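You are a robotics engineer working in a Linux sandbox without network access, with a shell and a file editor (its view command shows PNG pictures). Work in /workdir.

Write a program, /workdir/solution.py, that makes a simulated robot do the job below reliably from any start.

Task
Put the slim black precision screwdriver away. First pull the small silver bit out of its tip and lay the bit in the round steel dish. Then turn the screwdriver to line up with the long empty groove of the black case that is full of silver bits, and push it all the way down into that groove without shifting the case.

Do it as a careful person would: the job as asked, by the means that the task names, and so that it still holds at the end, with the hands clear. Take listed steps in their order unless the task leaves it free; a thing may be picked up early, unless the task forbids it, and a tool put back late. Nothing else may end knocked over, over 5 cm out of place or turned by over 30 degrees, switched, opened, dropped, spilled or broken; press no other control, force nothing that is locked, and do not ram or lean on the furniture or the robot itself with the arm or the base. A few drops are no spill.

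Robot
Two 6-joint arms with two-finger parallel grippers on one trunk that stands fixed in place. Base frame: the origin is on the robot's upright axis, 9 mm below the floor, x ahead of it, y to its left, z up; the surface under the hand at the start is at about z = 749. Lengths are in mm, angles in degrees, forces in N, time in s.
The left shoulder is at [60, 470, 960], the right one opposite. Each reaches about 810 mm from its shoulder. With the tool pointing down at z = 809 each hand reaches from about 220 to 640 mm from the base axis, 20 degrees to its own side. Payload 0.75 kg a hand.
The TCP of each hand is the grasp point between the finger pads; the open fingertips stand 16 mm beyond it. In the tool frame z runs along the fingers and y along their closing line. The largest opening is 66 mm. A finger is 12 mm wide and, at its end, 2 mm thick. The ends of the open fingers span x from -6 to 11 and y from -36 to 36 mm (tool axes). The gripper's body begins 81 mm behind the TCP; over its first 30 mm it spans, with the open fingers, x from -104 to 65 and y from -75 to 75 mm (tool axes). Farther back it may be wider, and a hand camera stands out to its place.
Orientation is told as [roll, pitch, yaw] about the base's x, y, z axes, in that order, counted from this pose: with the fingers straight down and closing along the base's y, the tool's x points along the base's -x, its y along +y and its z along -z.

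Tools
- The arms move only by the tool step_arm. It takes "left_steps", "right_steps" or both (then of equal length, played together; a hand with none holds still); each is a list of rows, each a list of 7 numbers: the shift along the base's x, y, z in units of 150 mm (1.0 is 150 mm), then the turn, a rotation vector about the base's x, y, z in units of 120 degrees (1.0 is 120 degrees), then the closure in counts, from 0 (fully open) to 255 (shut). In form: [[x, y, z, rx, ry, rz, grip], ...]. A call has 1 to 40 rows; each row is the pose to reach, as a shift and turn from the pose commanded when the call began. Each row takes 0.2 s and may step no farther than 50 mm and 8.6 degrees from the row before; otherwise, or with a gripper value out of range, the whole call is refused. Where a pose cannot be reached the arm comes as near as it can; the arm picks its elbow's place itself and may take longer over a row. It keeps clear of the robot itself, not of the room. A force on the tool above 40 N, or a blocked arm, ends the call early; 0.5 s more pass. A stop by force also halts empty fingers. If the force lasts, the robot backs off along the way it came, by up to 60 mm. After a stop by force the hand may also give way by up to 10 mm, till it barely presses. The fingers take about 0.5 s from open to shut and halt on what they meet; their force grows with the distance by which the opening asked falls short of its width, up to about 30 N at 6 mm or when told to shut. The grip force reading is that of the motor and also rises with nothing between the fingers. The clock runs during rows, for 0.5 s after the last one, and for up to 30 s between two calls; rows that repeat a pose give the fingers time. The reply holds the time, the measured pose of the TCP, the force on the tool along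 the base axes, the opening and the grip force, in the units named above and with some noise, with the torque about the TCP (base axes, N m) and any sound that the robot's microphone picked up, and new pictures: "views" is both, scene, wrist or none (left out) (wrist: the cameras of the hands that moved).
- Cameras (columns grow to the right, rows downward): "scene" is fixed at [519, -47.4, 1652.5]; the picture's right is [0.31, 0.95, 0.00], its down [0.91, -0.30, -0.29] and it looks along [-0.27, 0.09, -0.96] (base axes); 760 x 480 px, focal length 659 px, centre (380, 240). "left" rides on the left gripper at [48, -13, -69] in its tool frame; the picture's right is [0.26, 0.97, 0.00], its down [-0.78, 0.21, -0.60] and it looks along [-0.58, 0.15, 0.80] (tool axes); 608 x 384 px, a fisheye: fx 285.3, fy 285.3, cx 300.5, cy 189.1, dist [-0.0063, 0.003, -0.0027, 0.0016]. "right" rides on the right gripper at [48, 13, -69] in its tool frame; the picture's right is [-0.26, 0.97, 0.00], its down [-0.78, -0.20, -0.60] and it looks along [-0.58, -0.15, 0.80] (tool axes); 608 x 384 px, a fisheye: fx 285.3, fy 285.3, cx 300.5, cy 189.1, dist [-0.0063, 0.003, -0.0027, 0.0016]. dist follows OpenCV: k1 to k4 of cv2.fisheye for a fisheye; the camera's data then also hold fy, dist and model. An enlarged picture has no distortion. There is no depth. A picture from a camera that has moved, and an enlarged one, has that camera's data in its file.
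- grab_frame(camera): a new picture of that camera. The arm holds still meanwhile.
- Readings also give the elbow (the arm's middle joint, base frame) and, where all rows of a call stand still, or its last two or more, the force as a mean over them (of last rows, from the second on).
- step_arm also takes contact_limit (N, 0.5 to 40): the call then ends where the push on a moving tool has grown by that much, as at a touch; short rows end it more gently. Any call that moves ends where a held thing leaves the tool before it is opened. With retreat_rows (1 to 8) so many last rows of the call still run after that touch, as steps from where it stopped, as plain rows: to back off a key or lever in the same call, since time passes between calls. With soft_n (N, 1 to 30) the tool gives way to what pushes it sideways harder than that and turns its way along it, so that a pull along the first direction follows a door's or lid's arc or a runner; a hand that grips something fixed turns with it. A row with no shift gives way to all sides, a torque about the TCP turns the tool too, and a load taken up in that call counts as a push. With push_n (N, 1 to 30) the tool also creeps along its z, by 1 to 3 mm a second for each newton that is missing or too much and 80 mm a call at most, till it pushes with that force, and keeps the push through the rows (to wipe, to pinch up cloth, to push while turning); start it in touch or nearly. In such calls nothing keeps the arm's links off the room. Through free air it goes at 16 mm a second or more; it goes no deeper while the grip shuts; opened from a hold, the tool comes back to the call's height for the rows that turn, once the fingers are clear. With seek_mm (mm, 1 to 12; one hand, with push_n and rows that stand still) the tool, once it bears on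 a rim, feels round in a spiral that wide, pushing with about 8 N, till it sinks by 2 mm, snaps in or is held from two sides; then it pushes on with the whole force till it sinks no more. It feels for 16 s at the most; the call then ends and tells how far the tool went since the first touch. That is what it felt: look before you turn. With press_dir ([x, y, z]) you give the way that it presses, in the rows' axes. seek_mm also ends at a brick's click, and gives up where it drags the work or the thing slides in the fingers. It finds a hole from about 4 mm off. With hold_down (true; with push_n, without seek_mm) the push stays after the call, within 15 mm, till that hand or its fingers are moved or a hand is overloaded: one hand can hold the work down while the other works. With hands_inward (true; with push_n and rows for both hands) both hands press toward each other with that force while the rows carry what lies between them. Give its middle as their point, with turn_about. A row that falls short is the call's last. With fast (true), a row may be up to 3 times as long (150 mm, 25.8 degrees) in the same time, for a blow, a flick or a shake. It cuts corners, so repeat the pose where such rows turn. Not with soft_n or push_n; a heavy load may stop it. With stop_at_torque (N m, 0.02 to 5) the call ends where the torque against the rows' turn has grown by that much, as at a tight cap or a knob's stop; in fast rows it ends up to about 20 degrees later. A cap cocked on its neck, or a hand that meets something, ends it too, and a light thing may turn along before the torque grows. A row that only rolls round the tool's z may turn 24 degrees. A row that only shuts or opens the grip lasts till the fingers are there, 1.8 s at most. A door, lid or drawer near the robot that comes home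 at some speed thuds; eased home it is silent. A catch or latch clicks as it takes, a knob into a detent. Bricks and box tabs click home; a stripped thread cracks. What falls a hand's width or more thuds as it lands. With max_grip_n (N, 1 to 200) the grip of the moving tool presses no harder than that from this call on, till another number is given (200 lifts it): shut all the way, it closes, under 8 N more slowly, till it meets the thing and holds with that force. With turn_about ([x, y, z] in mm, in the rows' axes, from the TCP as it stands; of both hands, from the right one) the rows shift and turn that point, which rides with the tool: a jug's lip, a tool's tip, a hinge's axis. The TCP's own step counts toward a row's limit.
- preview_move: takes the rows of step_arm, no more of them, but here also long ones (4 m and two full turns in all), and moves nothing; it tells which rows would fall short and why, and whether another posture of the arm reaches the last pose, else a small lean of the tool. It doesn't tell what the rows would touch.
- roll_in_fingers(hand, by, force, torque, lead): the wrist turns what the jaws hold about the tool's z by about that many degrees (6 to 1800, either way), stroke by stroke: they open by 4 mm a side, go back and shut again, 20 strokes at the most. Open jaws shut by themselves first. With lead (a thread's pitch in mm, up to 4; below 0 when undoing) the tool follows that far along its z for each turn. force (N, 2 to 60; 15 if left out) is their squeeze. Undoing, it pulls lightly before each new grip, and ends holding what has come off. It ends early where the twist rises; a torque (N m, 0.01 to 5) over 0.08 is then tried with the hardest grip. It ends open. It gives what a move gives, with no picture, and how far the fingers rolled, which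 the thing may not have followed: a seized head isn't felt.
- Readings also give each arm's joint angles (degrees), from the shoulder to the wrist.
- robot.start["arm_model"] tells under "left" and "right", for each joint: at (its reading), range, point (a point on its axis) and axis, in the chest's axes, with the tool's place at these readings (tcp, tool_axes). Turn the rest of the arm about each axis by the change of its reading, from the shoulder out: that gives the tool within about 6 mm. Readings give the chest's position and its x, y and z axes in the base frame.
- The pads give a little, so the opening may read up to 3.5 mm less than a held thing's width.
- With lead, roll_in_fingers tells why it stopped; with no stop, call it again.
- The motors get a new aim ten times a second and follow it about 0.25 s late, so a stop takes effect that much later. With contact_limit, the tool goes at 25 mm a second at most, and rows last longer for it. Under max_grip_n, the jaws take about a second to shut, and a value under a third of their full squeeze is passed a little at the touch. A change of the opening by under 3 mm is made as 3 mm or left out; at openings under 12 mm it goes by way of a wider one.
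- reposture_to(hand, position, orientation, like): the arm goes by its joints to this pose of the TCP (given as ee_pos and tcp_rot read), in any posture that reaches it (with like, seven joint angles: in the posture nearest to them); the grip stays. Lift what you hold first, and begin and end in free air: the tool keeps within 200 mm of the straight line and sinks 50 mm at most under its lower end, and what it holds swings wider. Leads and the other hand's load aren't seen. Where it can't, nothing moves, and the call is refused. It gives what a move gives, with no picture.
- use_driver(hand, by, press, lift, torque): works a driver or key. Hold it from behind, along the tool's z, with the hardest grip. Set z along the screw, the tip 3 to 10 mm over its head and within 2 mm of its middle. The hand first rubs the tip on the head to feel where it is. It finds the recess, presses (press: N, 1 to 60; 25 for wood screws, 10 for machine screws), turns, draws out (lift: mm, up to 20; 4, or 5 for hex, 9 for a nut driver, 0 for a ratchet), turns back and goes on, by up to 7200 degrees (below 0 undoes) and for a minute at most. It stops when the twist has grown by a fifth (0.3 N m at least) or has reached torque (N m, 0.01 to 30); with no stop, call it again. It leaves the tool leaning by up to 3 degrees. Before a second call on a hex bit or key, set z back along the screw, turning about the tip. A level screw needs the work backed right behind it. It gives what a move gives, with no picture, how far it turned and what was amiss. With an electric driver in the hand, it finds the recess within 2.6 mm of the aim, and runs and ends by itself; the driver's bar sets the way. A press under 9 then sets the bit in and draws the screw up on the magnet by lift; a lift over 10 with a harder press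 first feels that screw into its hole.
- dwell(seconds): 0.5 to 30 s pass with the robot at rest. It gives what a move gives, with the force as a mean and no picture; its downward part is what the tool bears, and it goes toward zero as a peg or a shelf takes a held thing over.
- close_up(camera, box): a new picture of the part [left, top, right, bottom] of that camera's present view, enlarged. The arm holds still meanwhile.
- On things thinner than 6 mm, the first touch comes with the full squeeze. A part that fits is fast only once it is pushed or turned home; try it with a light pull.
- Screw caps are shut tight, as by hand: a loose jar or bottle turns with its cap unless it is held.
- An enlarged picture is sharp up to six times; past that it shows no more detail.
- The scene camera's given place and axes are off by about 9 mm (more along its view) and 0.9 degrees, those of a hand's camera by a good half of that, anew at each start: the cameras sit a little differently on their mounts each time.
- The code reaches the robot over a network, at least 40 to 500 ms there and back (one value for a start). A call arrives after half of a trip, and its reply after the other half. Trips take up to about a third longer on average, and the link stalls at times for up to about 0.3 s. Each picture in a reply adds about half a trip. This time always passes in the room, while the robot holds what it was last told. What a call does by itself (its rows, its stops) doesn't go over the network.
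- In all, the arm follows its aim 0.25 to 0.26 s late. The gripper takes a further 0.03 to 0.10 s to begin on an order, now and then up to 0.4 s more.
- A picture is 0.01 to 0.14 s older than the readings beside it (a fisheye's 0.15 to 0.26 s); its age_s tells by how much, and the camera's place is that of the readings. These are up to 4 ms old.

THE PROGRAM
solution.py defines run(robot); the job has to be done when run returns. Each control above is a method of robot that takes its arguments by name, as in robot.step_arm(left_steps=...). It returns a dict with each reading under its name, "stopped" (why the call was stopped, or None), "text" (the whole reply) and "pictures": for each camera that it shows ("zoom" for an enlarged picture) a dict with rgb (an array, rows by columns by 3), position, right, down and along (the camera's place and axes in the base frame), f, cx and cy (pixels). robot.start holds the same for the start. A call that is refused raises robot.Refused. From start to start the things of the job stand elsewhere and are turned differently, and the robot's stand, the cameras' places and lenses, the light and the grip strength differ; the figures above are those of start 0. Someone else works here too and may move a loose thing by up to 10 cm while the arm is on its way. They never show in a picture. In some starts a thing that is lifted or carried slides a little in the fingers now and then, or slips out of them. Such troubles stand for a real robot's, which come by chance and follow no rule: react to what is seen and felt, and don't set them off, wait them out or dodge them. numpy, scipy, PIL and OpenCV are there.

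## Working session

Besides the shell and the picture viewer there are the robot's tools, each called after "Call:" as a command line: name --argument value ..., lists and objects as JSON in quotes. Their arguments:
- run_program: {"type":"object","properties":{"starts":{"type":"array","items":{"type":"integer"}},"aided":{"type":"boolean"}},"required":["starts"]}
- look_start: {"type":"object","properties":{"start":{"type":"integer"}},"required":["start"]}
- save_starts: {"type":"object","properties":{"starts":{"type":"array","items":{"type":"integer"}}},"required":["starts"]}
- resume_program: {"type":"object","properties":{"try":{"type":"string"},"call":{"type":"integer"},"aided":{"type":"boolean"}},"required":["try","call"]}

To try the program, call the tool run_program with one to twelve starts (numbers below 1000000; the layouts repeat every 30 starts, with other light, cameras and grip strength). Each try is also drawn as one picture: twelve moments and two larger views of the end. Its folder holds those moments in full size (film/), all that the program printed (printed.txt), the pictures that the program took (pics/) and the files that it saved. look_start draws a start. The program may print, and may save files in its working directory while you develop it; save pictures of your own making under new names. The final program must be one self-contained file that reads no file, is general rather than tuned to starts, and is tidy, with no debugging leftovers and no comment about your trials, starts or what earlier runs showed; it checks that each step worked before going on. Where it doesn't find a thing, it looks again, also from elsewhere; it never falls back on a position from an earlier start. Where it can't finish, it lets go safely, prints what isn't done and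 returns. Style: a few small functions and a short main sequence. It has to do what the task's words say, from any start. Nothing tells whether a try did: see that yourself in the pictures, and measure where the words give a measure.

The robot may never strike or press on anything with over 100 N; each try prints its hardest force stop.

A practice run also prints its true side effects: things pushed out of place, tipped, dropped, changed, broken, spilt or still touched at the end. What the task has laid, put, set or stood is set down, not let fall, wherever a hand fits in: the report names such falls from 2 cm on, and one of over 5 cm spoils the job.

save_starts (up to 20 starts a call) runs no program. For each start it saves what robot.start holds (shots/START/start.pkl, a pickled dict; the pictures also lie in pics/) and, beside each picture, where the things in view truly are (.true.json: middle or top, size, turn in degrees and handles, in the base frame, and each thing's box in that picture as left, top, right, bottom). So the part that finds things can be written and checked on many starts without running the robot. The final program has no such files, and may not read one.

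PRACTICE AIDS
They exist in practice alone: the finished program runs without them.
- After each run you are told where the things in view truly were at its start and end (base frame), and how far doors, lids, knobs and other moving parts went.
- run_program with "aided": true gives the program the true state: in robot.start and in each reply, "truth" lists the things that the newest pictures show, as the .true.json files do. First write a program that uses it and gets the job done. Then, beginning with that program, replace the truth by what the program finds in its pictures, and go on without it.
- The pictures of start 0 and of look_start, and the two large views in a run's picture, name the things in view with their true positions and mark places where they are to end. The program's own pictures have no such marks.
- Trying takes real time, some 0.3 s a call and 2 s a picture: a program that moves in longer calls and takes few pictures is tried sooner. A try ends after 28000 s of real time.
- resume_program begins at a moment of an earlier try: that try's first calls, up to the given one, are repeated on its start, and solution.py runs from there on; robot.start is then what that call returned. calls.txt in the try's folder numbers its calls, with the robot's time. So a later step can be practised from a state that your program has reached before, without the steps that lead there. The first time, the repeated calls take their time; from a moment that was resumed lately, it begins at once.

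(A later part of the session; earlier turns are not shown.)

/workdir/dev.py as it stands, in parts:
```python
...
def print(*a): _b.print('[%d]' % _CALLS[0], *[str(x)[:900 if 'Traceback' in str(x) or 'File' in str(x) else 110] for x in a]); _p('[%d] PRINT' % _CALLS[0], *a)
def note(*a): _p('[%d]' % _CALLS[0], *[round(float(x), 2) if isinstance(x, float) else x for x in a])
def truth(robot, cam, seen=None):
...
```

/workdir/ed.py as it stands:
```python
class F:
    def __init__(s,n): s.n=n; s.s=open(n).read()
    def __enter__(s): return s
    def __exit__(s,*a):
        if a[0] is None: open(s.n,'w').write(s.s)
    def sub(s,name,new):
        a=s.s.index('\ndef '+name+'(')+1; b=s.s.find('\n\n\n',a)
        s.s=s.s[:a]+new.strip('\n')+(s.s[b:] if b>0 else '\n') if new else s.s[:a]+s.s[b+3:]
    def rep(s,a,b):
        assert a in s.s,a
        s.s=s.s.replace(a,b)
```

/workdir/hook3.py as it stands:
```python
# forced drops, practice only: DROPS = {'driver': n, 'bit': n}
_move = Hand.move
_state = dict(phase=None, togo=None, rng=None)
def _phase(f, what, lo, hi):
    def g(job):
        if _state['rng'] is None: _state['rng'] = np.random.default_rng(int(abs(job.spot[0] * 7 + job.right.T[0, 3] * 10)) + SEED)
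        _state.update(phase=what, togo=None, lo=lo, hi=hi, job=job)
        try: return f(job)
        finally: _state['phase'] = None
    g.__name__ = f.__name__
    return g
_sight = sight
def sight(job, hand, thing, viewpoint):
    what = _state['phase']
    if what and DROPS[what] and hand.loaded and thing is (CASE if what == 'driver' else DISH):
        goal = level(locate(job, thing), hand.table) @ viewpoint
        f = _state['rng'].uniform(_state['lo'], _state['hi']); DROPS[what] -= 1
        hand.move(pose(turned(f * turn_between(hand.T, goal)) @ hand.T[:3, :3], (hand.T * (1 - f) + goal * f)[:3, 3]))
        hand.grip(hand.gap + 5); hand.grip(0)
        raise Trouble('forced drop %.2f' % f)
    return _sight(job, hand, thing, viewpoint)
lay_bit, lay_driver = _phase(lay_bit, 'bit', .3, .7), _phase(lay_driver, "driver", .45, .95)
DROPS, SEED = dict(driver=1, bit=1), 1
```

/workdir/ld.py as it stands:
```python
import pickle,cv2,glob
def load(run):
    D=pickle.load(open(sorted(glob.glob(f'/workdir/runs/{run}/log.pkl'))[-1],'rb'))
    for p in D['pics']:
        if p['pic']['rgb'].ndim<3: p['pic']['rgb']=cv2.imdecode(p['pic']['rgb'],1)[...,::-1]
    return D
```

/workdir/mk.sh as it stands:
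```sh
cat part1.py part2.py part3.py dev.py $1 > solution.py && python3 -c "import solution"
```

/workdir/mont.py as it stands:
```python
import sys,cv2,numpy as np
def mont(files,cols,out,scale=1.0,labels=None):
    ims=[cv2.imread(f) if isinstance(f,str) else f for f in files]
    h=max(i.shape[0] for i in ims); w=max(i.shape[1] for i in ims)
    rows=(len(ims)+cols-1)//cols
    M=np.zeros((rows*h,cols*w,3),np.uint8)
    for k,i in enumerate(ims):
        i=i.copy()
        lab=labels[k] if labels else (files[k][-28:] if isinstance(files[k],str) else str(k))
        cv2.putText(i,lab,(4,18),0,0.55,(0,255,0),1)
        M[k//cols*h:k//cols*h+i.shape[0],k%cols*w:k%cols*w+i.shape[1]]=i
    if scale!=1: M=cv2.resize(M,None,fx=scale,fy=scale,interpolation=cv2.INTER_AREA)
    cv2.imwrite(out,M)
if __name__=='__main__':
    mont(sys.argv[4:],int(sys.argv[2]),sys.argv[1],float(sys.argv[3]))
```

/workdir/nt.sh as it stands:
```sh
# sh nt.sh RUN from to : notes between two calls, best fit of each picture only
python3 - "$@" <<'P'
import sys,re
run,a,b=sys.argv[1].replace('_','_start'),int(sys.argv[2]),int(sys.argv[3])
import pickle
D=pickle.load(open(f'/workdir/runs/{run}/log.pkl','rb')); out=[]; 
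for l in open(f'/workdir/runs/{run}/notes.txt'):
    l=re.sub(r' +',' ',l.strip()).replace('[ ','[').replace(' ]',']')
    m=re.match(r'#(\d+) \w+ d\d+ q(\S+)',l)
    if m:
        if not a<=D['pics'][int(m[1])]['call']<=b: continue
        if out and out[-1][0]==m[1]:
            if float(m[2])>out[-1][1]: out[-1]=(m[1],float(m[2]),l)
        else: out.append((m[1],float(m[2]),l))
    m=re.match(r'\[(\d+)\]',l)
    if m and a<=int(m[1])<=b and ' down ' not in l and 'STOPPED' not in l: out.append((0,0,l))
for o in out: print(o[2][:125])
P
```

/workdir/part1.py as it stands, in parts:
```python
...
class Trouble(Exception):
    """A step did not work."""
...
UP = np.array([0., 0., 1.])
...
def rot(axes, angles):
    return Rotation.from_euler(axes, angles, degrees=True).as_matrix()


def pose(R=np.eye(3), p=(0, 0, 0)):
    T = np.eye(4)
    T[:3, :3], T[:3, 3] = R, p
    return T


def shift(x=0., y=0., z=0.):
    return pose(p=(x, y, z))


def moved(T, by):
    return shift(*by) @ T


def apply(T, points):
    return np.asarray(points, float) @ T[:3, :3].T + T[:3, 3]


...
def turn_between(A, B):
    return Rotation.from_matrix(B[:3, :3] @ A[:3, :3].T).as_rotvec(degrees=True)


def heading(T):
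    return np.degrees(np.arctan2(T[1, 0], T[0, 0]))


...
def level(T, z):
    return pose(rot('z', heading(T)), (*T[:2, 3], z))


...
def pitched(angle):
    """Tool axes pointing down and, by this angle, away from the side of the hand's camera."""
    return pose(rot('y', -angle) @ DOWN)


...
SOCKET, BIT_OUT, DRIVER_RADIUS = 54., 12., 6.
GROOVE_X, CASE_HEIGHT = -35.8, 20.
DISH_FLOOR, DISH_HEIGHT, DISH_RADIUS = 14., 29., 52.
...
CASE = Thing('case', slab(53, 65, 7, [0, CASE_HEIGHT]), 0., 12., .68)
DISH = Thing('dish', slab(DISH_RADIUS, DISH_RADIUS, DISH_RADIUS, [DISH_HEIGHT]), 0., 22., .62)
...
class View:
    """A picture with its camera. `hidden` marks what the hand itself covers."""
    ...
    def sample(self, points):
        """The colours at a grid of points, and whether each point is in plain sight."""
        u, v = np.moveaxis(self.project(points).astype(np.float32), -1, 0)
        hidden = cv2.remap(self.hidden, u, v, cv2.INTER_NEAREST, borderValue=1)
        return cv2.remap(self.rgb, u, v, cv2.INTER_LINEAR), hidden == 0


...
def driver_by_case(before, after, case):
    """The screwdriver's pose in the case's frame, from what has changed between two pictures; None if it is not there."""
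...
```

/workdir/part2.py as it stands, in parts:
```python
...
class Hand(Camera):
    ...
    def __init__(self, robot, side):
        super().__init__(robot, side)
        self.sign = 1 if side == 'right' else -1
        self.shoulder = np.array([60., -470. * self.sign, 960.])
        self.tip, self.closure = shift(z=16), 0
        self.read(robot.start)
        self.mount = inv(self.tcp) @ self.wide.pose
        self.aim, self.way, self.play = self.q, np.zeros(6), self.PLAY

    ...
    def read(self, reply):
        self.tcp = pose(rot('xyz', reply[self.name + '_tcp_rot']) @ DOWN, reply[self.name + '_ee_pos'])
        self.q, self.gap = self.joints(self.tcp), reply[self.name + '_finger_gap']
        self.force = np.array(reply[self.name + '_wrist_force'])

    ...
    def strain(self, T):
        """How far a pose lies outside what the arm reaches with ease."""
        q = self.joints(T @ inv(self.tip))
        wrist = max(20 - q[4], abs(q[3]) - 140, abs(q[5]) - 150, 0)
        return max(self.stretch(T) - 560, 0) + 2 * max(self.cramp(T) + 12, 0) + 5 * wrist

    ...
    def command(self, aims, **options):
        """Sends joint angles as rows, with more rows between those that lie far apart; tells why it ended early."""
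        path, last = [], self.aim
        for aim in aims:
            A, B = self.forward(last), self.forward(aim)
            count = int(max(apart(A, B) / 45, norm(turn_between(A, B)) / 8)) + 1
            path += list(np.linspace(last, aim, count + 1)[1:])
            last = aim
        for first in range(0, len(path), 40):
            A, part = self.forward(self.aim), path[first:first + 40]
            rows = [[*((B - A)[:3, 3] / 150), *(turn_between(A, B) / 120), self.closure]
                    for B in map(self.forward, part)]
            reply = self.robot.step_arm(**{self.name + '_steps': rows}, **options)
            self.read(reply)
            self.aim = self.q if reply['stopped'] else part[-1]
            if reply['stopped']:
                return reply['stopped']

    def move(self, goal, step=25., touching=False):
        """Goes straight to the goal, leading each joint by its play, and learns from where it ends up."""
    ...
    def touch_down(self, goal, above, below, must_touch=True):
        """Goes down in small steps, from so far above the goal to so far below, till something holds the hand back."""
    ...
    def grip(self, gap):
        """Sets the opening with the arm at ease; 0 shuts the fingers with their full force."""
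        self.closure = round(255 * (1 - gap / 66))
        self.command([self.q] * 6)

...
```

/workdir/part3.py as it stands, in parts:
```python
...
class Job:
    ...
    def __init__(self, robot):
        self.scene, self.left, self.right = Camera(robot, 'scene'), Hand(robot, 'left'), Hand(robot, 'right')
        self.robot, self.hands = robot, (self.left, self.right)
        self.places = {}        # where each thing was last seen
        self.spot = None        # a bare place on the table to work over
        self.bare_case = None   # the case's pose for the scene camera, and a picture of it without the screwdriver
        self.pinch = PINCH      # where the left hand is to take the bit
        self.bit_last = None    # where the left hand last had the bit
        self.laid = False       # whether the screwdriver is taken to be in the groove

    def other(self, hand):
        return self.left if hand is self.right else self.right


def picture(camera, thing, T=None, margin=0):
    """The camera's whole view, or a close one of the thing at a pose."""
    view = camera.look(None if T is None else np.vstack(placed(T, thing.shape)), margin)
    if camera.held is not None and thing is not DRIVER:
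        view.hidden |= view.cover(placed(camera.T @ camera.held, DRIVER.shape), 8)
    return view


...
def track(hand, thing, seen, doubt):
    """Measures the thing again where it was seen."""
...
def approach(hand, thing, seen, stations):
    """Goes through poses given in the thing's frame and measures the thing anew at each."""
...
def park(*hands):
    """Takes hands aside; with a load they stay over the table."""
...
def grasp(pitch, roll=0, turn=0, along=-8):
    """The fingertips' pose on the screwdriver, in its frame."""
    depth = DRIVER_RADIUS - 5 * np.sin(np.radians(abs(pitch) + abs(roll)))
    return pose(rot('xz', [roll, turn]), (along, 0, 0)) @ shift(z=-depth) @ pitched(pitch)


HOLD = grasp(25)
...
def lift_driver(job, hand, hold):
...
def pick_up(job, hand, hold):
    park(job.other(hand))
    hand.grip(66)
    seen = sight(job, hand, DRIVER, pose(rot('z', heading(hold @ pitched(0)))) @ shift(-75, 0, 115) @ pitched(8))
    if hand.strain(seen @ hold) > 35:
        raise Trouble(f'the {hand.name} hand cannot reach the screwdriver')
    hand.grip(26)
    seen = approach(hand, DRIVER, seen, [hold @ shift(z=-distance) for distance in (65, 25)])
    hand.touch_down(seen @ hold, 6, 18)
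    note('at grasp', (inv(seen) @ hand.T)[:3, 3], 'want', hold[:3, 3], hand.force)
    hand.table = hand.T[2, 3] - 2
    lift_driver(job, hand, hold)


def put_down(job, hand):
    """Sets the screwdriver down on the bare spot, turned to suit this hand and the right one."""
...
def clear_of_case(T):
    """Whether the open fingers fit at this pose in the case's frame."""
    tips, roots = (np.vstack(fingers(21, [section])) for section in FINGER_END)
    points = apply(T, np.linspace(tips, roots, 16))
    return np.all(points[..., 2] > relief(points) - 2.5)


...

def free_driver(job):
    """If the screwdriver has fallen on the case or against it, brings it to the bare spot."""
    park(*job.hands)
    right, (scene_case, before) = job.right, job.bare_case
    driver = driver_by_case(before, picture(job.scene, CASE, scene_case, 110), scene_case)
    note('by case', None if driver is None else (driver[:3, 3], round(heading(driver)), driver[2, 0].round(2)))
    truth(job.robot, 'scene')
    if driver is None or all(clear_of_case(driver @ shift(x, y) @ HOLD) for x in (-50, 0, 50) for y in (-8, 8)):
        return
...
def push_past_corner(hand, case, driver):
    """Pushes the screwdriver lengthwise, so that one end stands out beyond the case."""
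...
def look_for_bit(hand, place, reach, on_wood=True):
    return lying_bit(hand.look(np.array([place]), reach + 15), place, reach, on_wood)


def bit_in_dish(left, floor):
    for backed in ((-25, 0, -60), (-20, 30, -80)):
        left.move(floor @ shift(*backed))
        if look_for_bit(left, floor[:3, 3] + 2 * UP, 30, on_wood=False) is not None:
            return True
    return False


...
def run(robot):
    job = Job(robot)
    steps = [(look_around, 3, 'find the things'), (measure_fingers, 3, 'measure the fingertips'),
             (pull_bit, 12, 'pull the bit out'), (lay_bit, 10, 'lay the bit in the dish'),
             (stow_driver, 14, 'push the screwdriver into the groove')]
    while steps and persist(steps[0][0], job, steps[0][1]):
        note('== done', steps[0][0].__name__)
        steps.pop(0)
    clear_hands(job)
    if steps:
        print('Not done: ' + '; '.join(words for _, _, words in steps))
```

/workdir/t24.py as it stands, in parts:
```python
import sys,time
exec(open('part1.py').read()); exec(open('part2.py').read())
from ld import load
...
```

```bash
cd /workdir && python3 - <<'P'
from ed import F
with F('part2.py') as f:
    f.rep('''            self.read(reply)
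            self.aim''','''            self.read(reply)
            self.other.read(reply)
            self.aim''')
    f.rep("self.tip, self.closure = shift(z=16), 0","self.tip, self.closure, self.other = shift(z=16), 0, None")
with F('part3.py') as f:
    f.rep('''
    def other(self, hand):
        return self.left if hand is self.right else self.right
''','')
    f.rep('''        self.robot, self.hands = robot, (self.left, self.right)
''','''        self.robot, self.hands = robot, (self.left, self.right)
        self.right.other, self.left.other = self.hands
''')
    f.rep("job.other(hand)","hand.other")
P
sh nt.sh 032_57 168 240; echo; sh nt.sh 032_58 188 230
```

```text
[170] held q 0.25 0.4 11.5 [-8. 1.2 -9.9] [-7.3 0.6 -10.9] [1.9 1.5 0.1]
#51 screw d12 q0.94 [335.2 25.6 748.2] [9.2 3.2 -19.3] [-0.8 2.2 0.5]
#52 screw d11 q0.85 [337.9 20.8 746.4] [2.8 -4.9 -1.9] [-0. 0.1 -0.2]
#53 screw d7 q0.07 [344.8 13.3 753.3] [6.8 -7.5 11.4] [0.1 -0.2 1.]
[193] PRINT stow_driver: the screwdriver is no longer where the right hand saw it
#55 screw d12 q0.74 [369.8 -15.5 775.8] [-3.3 -7.2 8.3] [5.1 2.2 6.9]
[203] PRINT stow_driver: the right hand does not reach far enough
[204] handover left [0. -25. 0.] 0.0
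#62 screw d12 q0.82 [407.8 -2.7 760.7] [9.3 -13.2 -2.4] [1.8 0.7 3.9]
#64 screw d13 q0.87 [400.7 -4.4 758.7] [-7.1 -1.7 -2.1] [0.6 0.2 -0.8]
#65 screw d7 q0.83 [400.8 -5.9 757.9] [0.1 -1.5 -0.7] [-0.6 -0.3 0.1]
[235] at grasp [-9.7 0.8 -4.7] want [-8. 0. -3.9] [2.9 -2.2 12.9]
[237] SOUND heard: thud
[237] PRINT stow_driver: the left arm was stopped: stopped in row 4 (left hand): the held thing left the tool; the commanded 

[188] at grasp [-9.3 -0.5 -6.] want [-8. 0. -3.9] [-0.2 3. 9.7]
[191] SOUND heard: thud
[191] PRINT stow_driver: the right arm was stopped: stopped in row 7 (right hand): the held thing left the tool; the commande
[195] by case (array([-104.7, 18.2, 6.]), 52, np.float64(0.0))
#48 screw d12 q0.99 [371. -28.5 753.8] [1. 3. 7.8] [1.5 -2. 4.7]
#50 screw d12 q0.99 [372.1 -33.2 731.4] [-2.4 -1.7 2.4] [-1.9 2.2 1.4]
#51 screw d11 q0.98 [373.7 -30.7 729.4] [1.4 2.4 -1.5] [0.1 -0.1 -0.]
#52 screw d8 q0.09 [386.1 -35.5 745.2] [12.3 -4.8 11.3] [0. -0.1 -3.7]
[209] PRINT stow_driver: the screwdriver is no longer where the right hand saw it
#54 screw d12 q1.00 [343.2 37.1 730.4] [-1. 22.1 -20.6] [0.2 0.3 4.1]
#55 screw d15 q0.92 [355.1 43.9 727.1] [11.9 6.8 5.8] [-1.9 -2.4 -2.5]
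#56 screw d7 q0.94 [355.5 44.5 727.] [0.5 0.5 -4.6] [0.1 0.1 0.1]
```

```bash
cd /workdir && python3 - <<'P'
from ed import F
with F('part3.py') as f:
    f.sub('bit_in_dish','''def bit_in_dish(job, floor):
    for backed in ((-25, 0, -60), (-20, 30, -80)):
        job.left.move(floor @ shift(*backed))
        dish = track(job.left, DISH, level(floor, floor[2, 3] - DISH_FLOOR), 10)
        if look_for_bit(job.left, apply(dish, (DISH_FLOOR + 2) * UP), 30, on_wood=False) is not None:
            return True
    return False
''')
    f.rep("bit_in_dish(left, floor)","bit_in_dish(job, floor)")
P
sh mk.sh hook3.py
```

```text
(no output)
```

Call:
run_program --starts '[55,59,65,54,68,70]' --aided true

```text
start 55: the program ran to its end; ended at 601 s after 453 calls; force stops 1, the hardest at 40 N; side effects: driver was dropped, not set down; driver was not pressed home; picture: runs/033_start55/film.png
truly, at the start (base frame, mm): precision screwdriver middle [504.0, -41.0, 754.0], turned 0.0 degrees; steel parts dish middle [372.0, 215.0, 763.0], turned -76.0 degrees; bit case groove top [397.0, -177.0, 755.0], turned 159.0 degrees; nut socket bit middle [453.0, -253.0, 769.0], turned 160.0 degrees; kitchen scale tare button middle [582.0, -330.0, 767.0], slid to -0.0 (shut 0.0, open 2.0); nut socket bit middle [439.0, -248.0, 769.0], turned 160.0 degrees; thick hex bit middle [457.0, -243.0, 769.0], turned 160.0 degrees; nut socket bit middle [426.0, -243.0, 769.0], turned 160.0 degrees; thick hex bit middle [443.0, -238.0, 769.0], turned 160.0 degrees; nut socket bit middle [412.0, -238.0, 769.0], turned 160.0 degrees; thin hex bit middle [461.0, -233.0, 769.0], turned 160.0 degrees; thick hex bit middle [430.0, -233.0, 769.0], turned 160.0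 degrees; nut socket bit middle [399.0, -233.0, 769.0], turned 160.0 degrees; thick hex bit middle [416.0, -228.0, 769.0], turned 160.0 degrees; thin hex bit middle [433.0, -223.0, 769.0], turned 160.0 degrees; flat-tip bit middle [451.0, -218.0, 769.0], turned 160.0 degrees
truly, at the end (base frame, mm): precision screwdriver middle [400.0, -178.0, 766.0], turned 158.0 degrees; steel parts dish middle [372.0, 215.0, 763.0], turned -76.0 degrees; bit case groove top [402.0, -171.0, 755.0], turned 159.0 degrees; nut socket bit middle [404.0, -227.0, 769.0], turned 159.0 degrees; nut socket bit middle [417.0, -232.0, 769.0], turned 160.0 degrees; nut socket bit middle [431.0, -237.0, 769.0], turned 160.0 degrees; nut socket bit middle [444.0, -242.0, 769.0], turned 160.0 degrees; cross-head bit middle [362.0, 202.0, 764.0], turned -169.0 degrees; thick hex bit middle [407.0, -217.0, 769.0], turned 160.0 degrees; thick hex bit middle [421.0, -222.0, 769.0], turned 160.0 degrees; thick hex bit middle [435.0, -227.0, 769.0], turned 160.0 degrees; thin hex bit middle [411.0, -207.0, 769.0], turned 160.0 degrees; thin hex bit middle [425.0, -212.0, 769.0], turned 160.0 degrees; flat-tip bit middle [415.0, -197.0, 769.0], turned 160.0 degrees; flat-tip bit middle [429.0, -202.0, 769.0], turned 160.0 degrees; pointed bit middle [419.0, -186.0, 769.0], turned 160.0 degrees
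truly, parts that move: kitchen scale tare button slides from 0 (shut) to 2 (open) mm: -0 at the start, -0 to -0 on the way, -0 at the end; checker test button slides from 0 (shut) to 2 (open) mm: -0 at the start, -0 to -0 on the way, -0 at the end; charger start button slides from 0 (shut) to 2 (open) mm: -0 at the start, -0 to -0 on the way, -0 at the end
[63] lay_bit: forced drop 0.51
[85] stow_driver: forced drop 0.88
[118] stow_driver: the right arm was stopped: stopped in row 3 (right hand): the force on the tool passed its limit 
[147] stow_driver: the screwdriver is nowhere to be seen
[185] stow_driver: the left hand does not see the screwdriver
[212] stow_driver: the screwdriver is nowhere to be seen
[239] stow_driver: the screwdriver is nowhere to be seen
[266] stow_driver: the screwdriver is nowhere to be seen
[293] stow_driver: the screwdriver is nowhere to be seen
[319] stow_driver: the screwdriver is nowhere to be seen
[346] stow_driver: the screwdriver is nowhere to be seen
[373] stow_driver: the screwdriver is nowhere to be seen
[399] stow_driver: the screwdriver is nowhere to be seen
[426] stow_driver: the screwdriver is nowhere to be seen
[452] stow_driver: the screwdriver is nowhere to be seen
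[453] Not done: push the screwdriver into the groove

start 59: the program ran to its end; ended at 326 s after 236 calls; force stops 0; side effects: none; picture: runs/033_start59/film.png
truly, at the start (base frame, mm): precision screwdriver middle [457.0, 27.0, 749.0], turned 1.0 degrees; steel parts dish middle [442.0, 161.0, 758.0], turned -22.0 degrees; bit case groove top [355.0, -112.0, 750.0], turned 162.0 degrees; nut socket bit middle [372.0, -173.0, 764.0], turned 162.0 degrees; nut socket bit middle [359.0, -168.0, 764.0], turned 162.0 degrees; nut socket bit middle [386.0, -177.0, 764.0], turned 162.0 degrees; nut socket bit middle [400.0, -182.0, 764.0], turned 162.0 degrees; nut socket bit middle [414.0, -186.0, 764.0], turned 162.0 degrees; thick hex bit middle [376.0, -162.0, 764.0], turned 162.0 degrees; thick hex bit middle [362.0, -158.0, 764.0], turned 162.0 degrees; thick hex bit middle [390.0, -167.0, 764.0], turned 162.0 degrees; thick hex bit middle [403.0, -171.0, 764.0], turned 162.0 degrees; thin hex bit middle [379.0, -152.0, 764.0], turned 162.0 degrees; thin hex bit middle [366.0, -147.0, 764.0], turned 162.0 degrees; thin hex bit middle [393.0, -157.0, 764.0], turned 162.0 degrees; thick hex bit middle [417.0, -176.0, 764.0], turned 162.0 degrees
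truly, at the end (base frame, mm): precision screwdriver middle [355.0, -116.0, 756.0], turned 72.0 degrees; steel parts dish middle [442.0, 161.0, 758.0], turned -22.0 degrees; bit case groove top [355.0, -112.0, 750.0], turned 162.0 degrees; nut socket bit middle [373.0, -172.0, 764.0], turned 162.0 degrees; nut socket bit middle [359.0, -168.0, 764.0], turned 162.0 degrees; nut socket bit middle [386.0, -177.0, 764.0], turned 162.0 degrees; pliers middle [590.0, -574.0, 751.0], turned 97.0 degrees; brass tip cleaner middle [580.0, 641.0, 755.0], turned 177.0 degrees; nut socket bit middle [400.0, -182.0, 764.0], turned 162.0 degrees; nut socket bit middle [414.0, -186.0, 764.0], turned 162.0 degrees; motor driver board middle [579.0, 381.0, 748.0], turned -3.0 degrees; thick hex bit middle [376.0, -162.0, 764.0], turned 162.0 degrees; thick hex bit middle [362.0, -157.0, 764.0], turned 162.0 degrees; thick hex bit middle [390.0, -167.0, 764.0], turned 162.0 degrees; thick hex bit middle [404.0, -171.0, 764.0], turned 162.0 degrees; thick hex bit middle [417.0, -176.0, 764.0], turned 162.0 degrees
truly, parts that move: checker test button slides from 0 (shut) to 2 (open) mm: -0 at the start, -0 to -0 on the way, -0 at the end; charger start button slides from 0 (shut) to 2 (open) mm: -0 at the start, -0 to -0 on the way, -0 at the end
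[95] lay_bit: forced drop 0.66
[117] stow_driver: forced drop 0.53

start 65: the program ran to its end; ended at 316 s after 223 calls; force stops 0; side effects: none; picture: runs/033_start65/film.png
truly, at the start (base frame, mm): precision screwdriver middle [465.0, -5.0, 742.0], turned 0.0 degrees; steel parts dish middle [430.0, 117.0, 750.0], turned -116.0 degrees; bit case groove top [360.0, -142.0, 743.0], turned 160.0 degrees; nut socket bit middle [389.0, -207.0, 757.0], turned 160.0 degrees; nut socket bit middle [375.0, -203.0, 757.0], turned 160.0 degrees; nut socket bit middle [403.0, -212.0, 757.0], turned 160.0 degrees; nut socket bit middle [362.0, -198.0, 757.0], turned 160.0 degrees; nut socket bit middle [416.0, -217.0, 757.0], turned 160.0 degrees; thick hex bit middle [393.0, -197.0, 757.0], turned 160.0 degrees; thick hex bit middle [379.0, -192.0, 757.0], turned 160.0 degrees; thick hex bit middle [406.0, -202.0, 757.0], turned 160.0 degrees; thick hex bit middle [365.0, -187.0, 757.0], turned 160.0 degrees; thick hex bit middle [420.0, -207.0, 757.0], turned 160.0 degrees; thin hex bit middle [396.0, -187.0, 757.0], turned 160.0 degrees; thin hex bit middle [383.0, -182.0, 757.0], turned 160.0 degrees; thin hex bit middle [410.0, -192.0, 757.0], turned 160.0 degrees
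truly, at the end (base frame, mm): precision screwdriver middle [358.0, -144.0, 749.0], turned 71.0 degrees; steel parts dish middle [445.0, 118.0, 750.0], turned -118.0 degrees; bit case groove top [360.0, -142.0, 743.0], turned 160.0 degrees; nut socket bit middle [362.0, -197.0, 757.0], turned 160.0 degrees; nut socket bit middle [376.0, -202.0, 757.0], turned 160.0 degrees; nut socket bit middle [389.0, -207.0, 757.0], turned 160.0 degrees; nut socket bit middle [403.0, -212.0, 757.0], turned 160.0 degrees; nut socket bit middle [417.0, -217.0, 757.0], turned 160.0 degrees; thick hex bit middle [379.0, -192.0, 757.0], turned 160.0 degrees; thick hex bit middle [393.0, -197.0, 757.0], turned 160.0 degrees; thick hex bit middle [407.0, -202.0, 757.0], turned 160.0 degrees; thick hex bit middle [420.0, -207.0, 757.0], turned 160.0 degrees; thin hex bit middle [369.0, -177.0, 757.0], turned 160.0 degrees; thin hex bit middle [383.0, -182.0, 757.0], turned 160.0 degrees; thin hex bit middle [397.0, -187.0, 757.0], turned 160.0 degrees; thin hex bit middle [410.0, -192.0, 757.0], turned 160.0 degrees
truly, parts that move: charger start button slides from 0 (shut) to 2 (open) mm: -0 at the start, -0 to -0 on the way, -0 at the end; checker test button slides from 0 (shut) to 2 (open) mm: -0 at the start, -0 to -0 on the way, -0 at the end; kitchen scale tare button slides from 0 (shut) to 2 (open) mm: -0 at the start, -0 to -0 on the way, -0 at the end; dial turns from 0 (shut) to 355 (open) degrees: 0 at the start, 0 to 0 on the way, 0 at the end
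[61] lay_bit: forced drop 0.37
[136] stow_driver: forced drop 0.65

start 54: the program ran to its end; ended at 356 s after 262 calls; force stops 0; side effects: driver was dropped, not set down; picture: runs/033_start54/film.png
truly, at the start (base frame, mm): precision screwdriver middle [442.0, 73.0, 750.0], turned 6.0 degrees; steel parts dish middle [296.0, 285.0, 759.0], turned 133.0 degrees; bit case groove top [349.0, -74.0, 751.0], turned 166.0 degrees; nut socket bit middle [357.0, -129.0, 765.0], turned 166.0 degrees; nut socket bit middle [371.0, -133.0, 765.0], turned 166.0 degrees; thick hex bit middle [360.0, -118.0, 765.0], turned 166.0 degrees; nut socket bit middle [385.0, -136.0, 765.0], turned 166.0 degrees; thick hex bit middle [374.0, -122.0, 765.0], turned 166.0 degrees; thin hex bit middle [362.0, -108.0, 765.0], turned 166.0 degrees; thin hex bit middle [376.0, -111.0, 765.0], turned 166.0 degrees; nut socket bit middle [399.0, -140.0, 765.0], turned 166.0 degrees; flat-tip bit middle [365.0, -97.0, 765.0], turned 166.0 degrees; thick hex bit middle [388.0, -126.0, 765.0], turned 166.0 degrees; flat-tip bit middle [379.0, -101.0, 765.0], turned 166.0 degrees; pointed bit middle [368.0, -87.0, 765.0], turned 166.0 degrees; thin hex bit middle [390.0, -115.0, 765.0], turned 166.0 degrees
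truly, at the end (base frame, mm): precision screwdriver middle [352.0, -77.0, 758.0], turned 163.0 degrees; steel parts dish middle [296.0, 285.0, 759.0], turned 133.0 degrees; bit case groove top [352.0, -73.0, 751.0], turned 164.0 degrees; cross-head bit middle [301.0, 260.0, 760.0], turned -21.0 degrees; motor driver board middle [540.0, 434.0, 750.0], turned 1.0 degrees; brass tip cleaner middle [522.0, 694.0, 756.0], turned 1.0 degrees; solder reel middle [552.0, 630.0, 756.0], turned 21.0 degrees; soldering iron stand middle [584.0, 524.0, 768.0], turned 1.0 degrees; soldering iron middle [616.0, 524.0, 779.0], turned 4.0 degrees; pliers middle [616.0, -518.0, 752.0], turned 101.0 degrees; solder wick spool middle [592.0, 691.0, 748.0], turned 51.0 degrees; nut socket bit middle [358.0, -129.0, 765.0], turned 165.0 degrees; nut socket bit middle [372.0, -133.0, 765.0], turned 164.0 degrees; nut socket bit middle [386.0, -137.0, 765.0], turned 164.0 degrees; nut socket bit middle [400.0, -141.0, 765.0], turned 164.0 degrees; nut socket bit middle [414.0, -144.0, 765.0], turned 165.0 degrees
truly, parts that move: checker test button slides from 0 (shut) to 2 (open) mm: -0 at the start, -0 to -0 on the way, -0 at the end; charger start button slides from 0 (shut) to 2 (open) mm: -0 at the start, -0 to -0 on the way, -0 at the end; kitchen scale tare button slides from 0 (shut) to 2 (open) mm: -0 at the start, -0 to -0 on the way, -0 at the end
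[101] lay_bit: forced drop 0.61
[121] stow_driver: forced drop 0.79
[184] stow_driver: the screwdriver is no longer where the right hand saw it

start 68: the program ran to its end; ended at 577 s after 428 calls; force stops 0; side effects: driver was not pressed home; picture: runs/033_start68/film.png
truly, at the start (base frame, mm): precision screwdriver middle [455.0, -10.0, 747.0], turned -2.0 degrees; steel parts dish middle [373.0, 168.0, 755.0], turned -87.0 degrees; bit case groove top [345.0, -143.0, 747.0], turned 158.0 degrees; nut socket bit middle [359.0, -204.0, 761.0], turned 158.0 degrees; nut socket bit middle [346.0, -199.0, 762.0], turned 158.0 degrees; nut socket bit middle [372.0, -210.0, 762.0], turned 158.0 degrees; nut socket bit middle [386.0, -215.0, 762.0], turned 158.0 degrees; nut socket bit middle [399.0, -220.0, 762.0], turned 158.0 degrees; thick hex bit middle [363.0, -194.0, 762.0], turned 158.0 degrees; thick hex bit middle [350.0, -189.0, 762.0], turned 158.0 degrees; thick hex bit middle [377.0, -199.0, 762.0], turned 158.0 degrees; thick hex bit middle [390.0, -205.0, 762.0], turned 158.0 degrees; thin hex bit middle [367.0, -184.0, 762.0], turned 158.0 degrees; thin hex bit middle [354.0, -178.0, 762.0], turned 158.0 degrees; thin hex bit middle [381.0, -189.0, 762.0], turned 158.0 degrees; thick hex bit middle [403.0, -210.0, 762.0], turned 158.0 degrees
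truly, at the end (base frame, mm): precision screwdriver middle [331.0, -146.0, 766.0], turned -12.0 degrees; steel parts dish middle [373.0, 168.0, 755.0], turned -87.0 degrees; bit case groove top [345.0, -143.0, 747.0], turned 158.0 degrees; nut socket bit middle [373.0, -210.0, 762.0], turned 158.0 degrees; nut socket bit middle [386.0, -215.0, 762.0], turned 158.0 degrees; nut socket bit middle [359.0, -204.0, 761.0], turned 158.0 degrees; nut socket bit middle [399.0, -220.0, 762.0], turned 158.0 degrees; nut socket bit middle [346.0, -199.0, 762.0], turned 158.0 degrees; pliers middle [553.0, -618.0, 748.0], turned 93.0 degrees; thick hex bit middle [377.0, -199.0, 762.0], turned 158.0 degrees; thick hex bit middle [390.0, -205.0, 762.0], turned 158.0 degrees; thick hex bit middle [363.0, -194.0, 762.0], turned 158.0 degrees; thick hex bit middle [403.0, -210.0, 762.0], turned 158.0 degrees; thick hex bit middle [350.0, -189.0, 762.0], turned 158.0 degrees; kitchen scale tare button middle [527.0, -300.0, 760.0], slid to -0.0 (shut 0.0, open 2.0); thin hex bit middle [381.0, -189.0, 762.0], turned 158.0 degrees
truly, parts that move: kitchen scale tare button slides from 0 (shut) to 2 (open) mm: -0 at the start, -0 to -0 on the way, -0 at the end; checker test button slides from 0 (shut) to 2 (open) mm: -0 at the start, -0 to -0 on the way, -0 at the end; charger start button slides from 0 (shut) to 2 (open) mm: -0 at the start, -0 to -0 on the way, -0 at the end
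[74] lay_bit: forced drop 0.39
[99] stow_driver: forced drop 0.74
[127] stow_driver: the screwdriver is nowhere to be seen
[152] stow_driver: the screwdriver is nowhere to be seen
[177] stow_driver: the screwdriver is nowhere to be seen
[202] stow_driver: the screwdriver is nowhere to be seen
[227] stow_driver: the screwdriver is nowhere to be seen
[252] stow_driver: the screwdriver is nowhere to be seen
[277] stow_driver: the screwdriver is nowhere to be seen
[302] stow_driver: the screwdriver is nowhere to be seen
[327] stow_driver: the screwdriver is nowhere to be seen
[352] stow_driver: the screwdriver is nowhere to be seen
[377] stow_driver: the screwdriver is nowhere to be seen
[402] stow_driver: the screwdriver is nowhere to be seen
[427] stow_driver: the screwdriver is nowhere to be seen
[428] Not done: push the screwdriver into the groove

start 70: the program ran to its end; ended at 730 s after 426 calls; force stops 0; side effects: driver was not pressed home; picture: runs/033_start70/film.png
truly, at the start (base frame, mm): precision screwdriver middle [483.0, -18.0, 746.0], turned 2.0 degrees; steel parts dish middle [383.0, 155.0, 755.0], turned -125.0 degrees; bit case groove top [381.0, -158.0, 747.0], turned 162.0 degrees; nut socket bit middle [385.0, -214.0, 761.0], turned 162.0 degrees; nut socket bit middle [399.0, -219.0, 761.0], turned 162.0 degrees; nut socket bit middle [413.0, -223.0, 761.0], turned 162.0 degrees; nut socket bit middle [426.0, -228.0, 761.0], turned 162.0 degrees; nut socket bit middle [402.0, -162.0, 761.0], turned 162.0 degrees; bit case middle [415.0, -170.0, 749.0], turned 162.0 degrees; kitchen scale tare button middle [572.0, -304.0, 759.0], slid to -0.0 (shut 0.0, open 2.0); kitchen scale middle [661.0, -254.0,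 749.0], turned -93.0 degrees; spare chassis middle [620.0, -61.0, 748.0], turned -3.0 degrees; checker test button middle [626.0, 84.0, 767.0], slid to -0.0 (shut 0.0, open 2.0)
truly, at the end (base frame, mm): precision screwdriver middle [385.0, -239.0, 762.0], turned 153.0 degrees; steel parts dish middle [383.0, 155.0, 755.0], turned -125.0 degrees; bit case groove top [381.0, -158.0, 747.0], turned 162.0 degrees; nut socket bit middle [384.0, -214.0, 761.0], turned 161.0 degrees; nut socket bit middle [399.0, -219.0, 761.0], turned 162.0 degrees; nut socket bit middle [412.0, -223.0, 761.0], turned 162.0 degrees; nut socket bit middle [426.0, -228.0, 761.0], turned 162.0 degrees; nut socket bit middle [440.0, -232.0, 761.0], turned 162.0 degrees; thick hex bit middle [388.0, -204.0, 761.0], turned 162.0 degrees; thick hex bit middle [402.0, -208.0, 761.0], turned 162.0 degrees; thick hex bit middle [416.0, -213.0, 761.0], turned 162.0 degrees; thick hex bit middle [430.0, -217.0, 761.0], turned 162.0 degrees; thin hex bit middle [392.0, -193.0, 761.0], turned 162.0 degrees; thick hex bit middle [443.0, -222.0, 761.0], turned 162.0 degrees; thin hex bit middle [405.0, -198.0, 761.0], turned 163.0 degrees; thin hex bit middle [419.0, -202.0, 761.0], turned 162.0 degrees
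truly, parts that move: kitchen scale tare button slides from 0 (shut) to 2 (open) mm: -0 at the start, -0 to -0 on the way, -0 at the end; checker test button slides from 0 (shut) to 2 (open) mm: -0 at the start, -0 to -0 on the way, -0 at the end; charger start button slides from 0 (shut) to 2 (open) mm: -0 at the start, -0 to -0 on the way, -0 at the end
[63] lay_bit: forced drop 0.44
[90] stow_driver: forced drop 0.93
[124] stow_driver: the left hand does not see the screwdriver
[150] stow_driver: the screwdriver is nowhere to be seen
[175] stow_driver: the screwdriver is nowhere to be seen
[200] stow_driver: the screwdriver is nowhere to be seen
[225] stow_driver: the screwdriver is nowhere to be seen
[250] stow_driver: the screwdriver is nowhere to be seen
[275] stow_driver: the screwdriver is nowhere to be seen
[300] stow_driver: the screwdriver is nowhere to be seen
[325] stow_driver: the screwdriver is nowhere to be seen
[350] stow_driver: the screwdriver is nowhere to be seen
[375] stow_driver: the screwdriver is nowhere to be seen
[400] stow_driver: the screwdriver is nowhere to be seen
[425] stow_driver: the screwdriver is nowhere to be seen
[426] Not done: push the screwdriver into the groove
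```

```bash
cd /workdir && sh nt.sh 033_55 85 125; echo; sh nt.sh 033_54 120 262 | grep -v "^#"; echo;  sh nt.sh 033_68 99 106; sh nt.sh 033_70 90 97; cat > t29.py <<'P'
exec(open('part1.py').read())
from ld import load
import glob,sys,pickle
S=[]
for f in sorted(glob.glob('runs/03[1-9]*')):
    run=f[5:]; D=load(run); fn={l['call']:l for l in D['log'] if 'call' in l}
    case=max((e for e in D['log'] if e.get('thing')=='case' and e['n']<10),key=lambda e:e['q'])['T']
    b=[n for n in range(8,14) if fn[D['pics'][n]['call']]['fn']=='close_up' and fn[D['pics'][n]['call']]['kw']['camera']=='scene'][-1]
    box=fn[D['pics'][b]['call']]['kw']['box']; last=None
    for n,p in enumerate(D['pics']):
        if n>b and fn[p['call']]['kw'].get('box')==box:
            ts=fn[p['call']+1]['r'].get('truth',[])
            g=[t for t in ts if 'groove' in t['name']]; d=[t for t in ts if 'precision' in t['name']]
            if not(g and d): continue
            G=pose(rot('z',g[0]['yaw']-180),g[0]['top'])@shift(35.8,0,3); t=apply(inv(G),d[0]['centre'])+(0,0,10)
            if norm(t)<150 and (last is None or norm(t-last)>2): S.append((run,n,D['pics'][b]['pic'],p['pic'],case,t,d[0]['tilt']))
            last=t
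pickle.dump(S,open('bycase.pkl','wb')); print(len(S))
P
python3 t29.py; cat > t30.py <<'P'
exec(open('part1.py').read())
import pickle,sys
from mont import mont
np.set_printoptions(precision=1,suppress=True,linewidth=200)
ims=[]
for run,n,a,b,case,t,tilt in pickle.load(open('bycase.pkl','rb')):
    a,b=View(a),View(b); d=driver_by_case(a,b,case); print(run,n,t,tilt,None if d is None else (d[:3,3],round(heading(d))))
    if run[:3]=='033':
        y,x=np.mgrid[-130:130:.8,-130:130:.8]; P=np.dstack([x,y,0*x+20])
        o,w=(cv2.GaussianBlur(v.sample(apply(case,P))[0],(0,0),.7) for v in (a,b))
        ims+=[np.uint8(255*(w[...,::-1]/255)**.6),np.uint8(np.clip(128+200*np.log((w+10)/(o+10)),0,255))[...,::-1]]
ims=[np.ascontiguousarray(i) for i in ims]
mont(ims,4,'v/a.png',1,['']*len(ims))
P
python3 t30.py
```

```text
[85] PRINT stow_driver: forced drop 0.88
[89] by case (array([-36.8, -7.3, 18.6]), 94, np.float64(-0.14))
[90] TRUE [-7.3 -0.6 18.] 98 groove [397. -177. 159.]
#32 case d12 q0.78 [441.3 -186.7 745.6] [12.3 -2.9 -26.3] [-1.2 -3.1 -0.1]
#35 case d12 q0.77 [441.4 -186.7 745.5] [16. -13.9 -4.4] [-1.8 -3.1 5.]
[98] rescue hold [-39.7 -0. -4.7] [0. -15. 0.]
#37 case d12 q0.85 [430.2 -193.9 740.3] [-4.3 1.1 -9.6] [-2.2 -2.7 -0.1]
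#38 case d10 q0.76 [427.1 -185.7 744.8] [-3.1 8.1 4.5] [0. 0.3 0.7]
#39 case d6 q0.79 [426.7 -184.2 745.2] [-0.3 1.6 0.4] [0.2 -0.2 0.1]
[118] PRINT stow_driver: the right arm was stopped: stopped in row 3 (right hand): the force on the tool passed its limit at 
[122] by case None
[123] TRUE [-7.3 -0.6 18.] 98 groove [402. -171. 159.]

[121] PRINT stow_driver: forced drop 0.79
[125] by case (array([-36.8, -10.2, 19.]), 89, np.float64(-0.14))
[126] TRUE [-10.4 0.3 19.] 98 groove [349. -73. 165.]
[131] rescue hold [-35.5 0. -6.] [0. 0. -0.]
[184] PRINT stow_driver: the screwdriver is no longer where the right hand saw it
[207] at grasp [-6.5 -0.9 -4.1] want [-8. 0. -3.9] [7.7 9.6 10.3]
[230] TRUE [-2.9 -0.8 41.] 91 groove [352. -73. 164.] seen-true [3.1 0.3 -3.6]
[231] held q 1.0 0.45 11.2 [-8.7 0.2 -3.9] [-3.8 -1.3 -7.] [-3.2 -3.1 2.]
[236] TRUE [-4.1 -0.1 32.] 91 groove [352. -73. 164.] seen-true [4.6 0.4 -3.9]
[238] TRUE [-3.2 0.1 14.] 91 groove [352. -74. 164.]
[256] felt [-34.7 1.2 20.2] [8.1 10.4 12.]
[257] TRUE [-3.8 -1.1 13.] 91 groove [352. -74. 164.]
[258] pushed [-34.6 2. 20.5] [5.4 6.5 18.6]
[259] pushed [-33.8 2.3 23.3] [-10.9 -12.8 0.9]
[260] TRUE [-3.8 -1.1 14.] 91 groove [352. -73. 164.]
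[260] == done stow_driver

[99] PRINT stow_driver: forced drop 0.74
[103] by case (array([-47.9, -8.8, 26.]), 91, np.float64(0.0))
[104] TRUE [-8. 11.9 26.] 91 groove [345. -143. 158.]
[90] PRINT stow_driver: forced drop 0.93
[94] by case (array([-9.4, -75.9, 31.3]), 87, np.float64(0.42))
[95] TRUE [-75.8 -28.8 22.] 72 groove [381. -158. 162.]
10
031_start31 40 [ -12.5 -130.9    7. ] 91 (array([ -14.2, -131.8,    6. ]), 48)
031_start31 52 [-78.2  63.4   7. ] 91 (array([-78.8,  63.6,   6. ]), 53)
031_start36 42 [  -3.7 -132.     6. ] 91 (array([  -3.6, -131.5,    6. ]), 61)
031_start42 49 [ -12.  -102.9   16. ] 80 (array([ -12.4, -102.5,   15.7]), 53)
031_start42 96 [-68.3  23.7   6. ] 91 (array([-67.9,  23.7,   6. ]), 72)
031_start46 33 [-67.5  57.3   6. ] 91 (array([-67.4,  56.1,   6. ]), 89)
033_start54 33 [-36.1 -10.4  19. ] 98 (array([-36.8, -10.2,  19. ]), 89)
033_start55 30 [-35.2  -7.3  18. ] 98 (array([-36.8,  -7.3,  18.6]), 94)
033_start68 29 [-47.7  -8.   26. ] 91 (array([-47.8,  -8.8,  26. ]), 91)
033_start70 31 [ -7.  -75.8  22. ] 72 (array([ -9.4, -75.9,  31.3]), 87)
```

View /workdir/v/a.png

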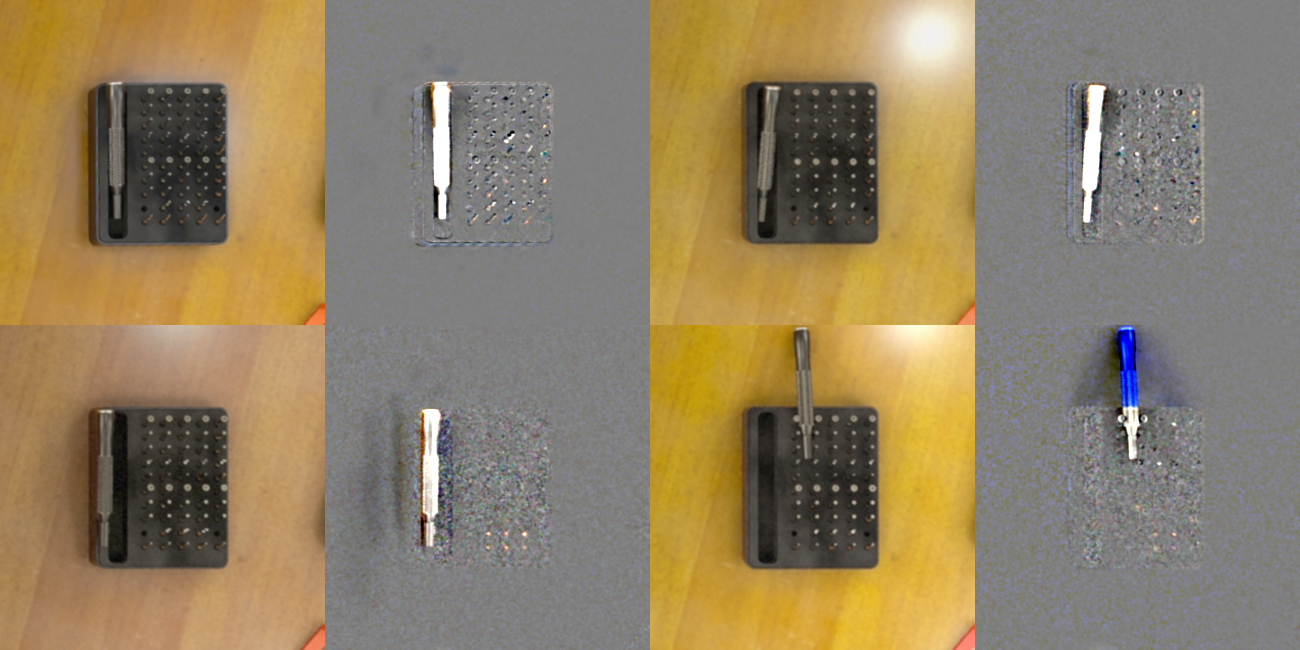

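```bash
cd /workdir && python3 - <<'P'
from ed import F
with F('part3.py') as f:
    f.sub('free_driver','''def holds_by_case(driver):
    """The fingertips' poses, in the case's frame, that get round the screwdriver, each with how awkward it is."""
    for pitch, roll, turn, along in product((0, 15, -15), (0, 20, -20), (0, 180), range(-48, 52, 4)):
        hold = level(driver, apply(driver, rot('z', turn) @ (along, 0, 0))[2]) @ grasp(pitch, roll, turn, along)
        if clear_of_case(hold):
            yield hold, abs(along) + abs(roll) + abs(pitch) / 2 + hold[2, 3] + inv(hold)[0, 3] / 10


def free_driver(job):
    """If the screwdriver has fallen on the case or against it, brings it to the bare spot."""
    park(*job.hands)
    right, (scene_case, before) = job.right, job.bare_case
    driver = driver_by_case(before, picture(job.scene, CASE, scene_case, 110), scene_case)
    note('by case', None if driver is None else (driver[:3, 3], round(heading(driver)), driver[2, 0].round(2)))
    truth(job.robot, 'scene')
    if driver is None or all(clear_of_case(level(driver, DRIVER_RADIUS) @ shift(x, y) @ HOLD)
                             for x in (-50, 0, 50) for y in (-8, 8)):
        return
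    if abs(driver[0, 3] - GROOVE_X) < 5 and abs(driver[1, 3]) < 20 and abs(driver[0, 0]) < .15:
        job.laid = True
        raise Trouble('the screwdriver has fallen into the groove')
    right.grip(50)
    case, holds = sight(job, right, CASE, shift(-20, 0, 120) @ pitched(0)), list(holds_by_case(driver))
    if not holds:
        push_past_corner(right, case, driver)
        raise Trouble('the screwdriver lay too close to the case to be gripped')
    hold, _ = min(holds, key=lambda choice: choice[1] + 3 * right.strain(case @ choice[0]))
    note('rescue hold', (inv(driver) @ hold)[:3, 3], turn_between(pitched(0), inv(level(driver, 0)) @ hold))
    case = sight(job, right, CASE, pose(hold[:3, :3]) @ shift(30, 0, -125))
    right.grip(21)
    for distance in (70, 35):
        with suppress(Trouble):
            case = approach(right, CASE, case, [hold @ shift(z=-distance)])
    room = max(depth for depth in (0, 3, 6, 9) if clear_of_case(moved(hold, -depth * UP)))
    right.touch_down(case @ hold, 9, room + 3, must_touch=False)
    lift_driver(job, right, inv(driver) @ hold)
    put_down(job, right)
''')
P
sed -i 's/^DROPS, SEED = .*/DROPS, SEED = dict(driver=1, bit=1), 1/' hook3.py; sed -i "s/(stow_driver, 14,/(stow_driver, 14,/" part3.py; cat >> hook3.py <<'P'
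_persist = persist
def persist(step, job, tries): return _persist(step, job, min(tries, 7))
P
sh mk.sh hook3.py
```

```text
(no output)
```

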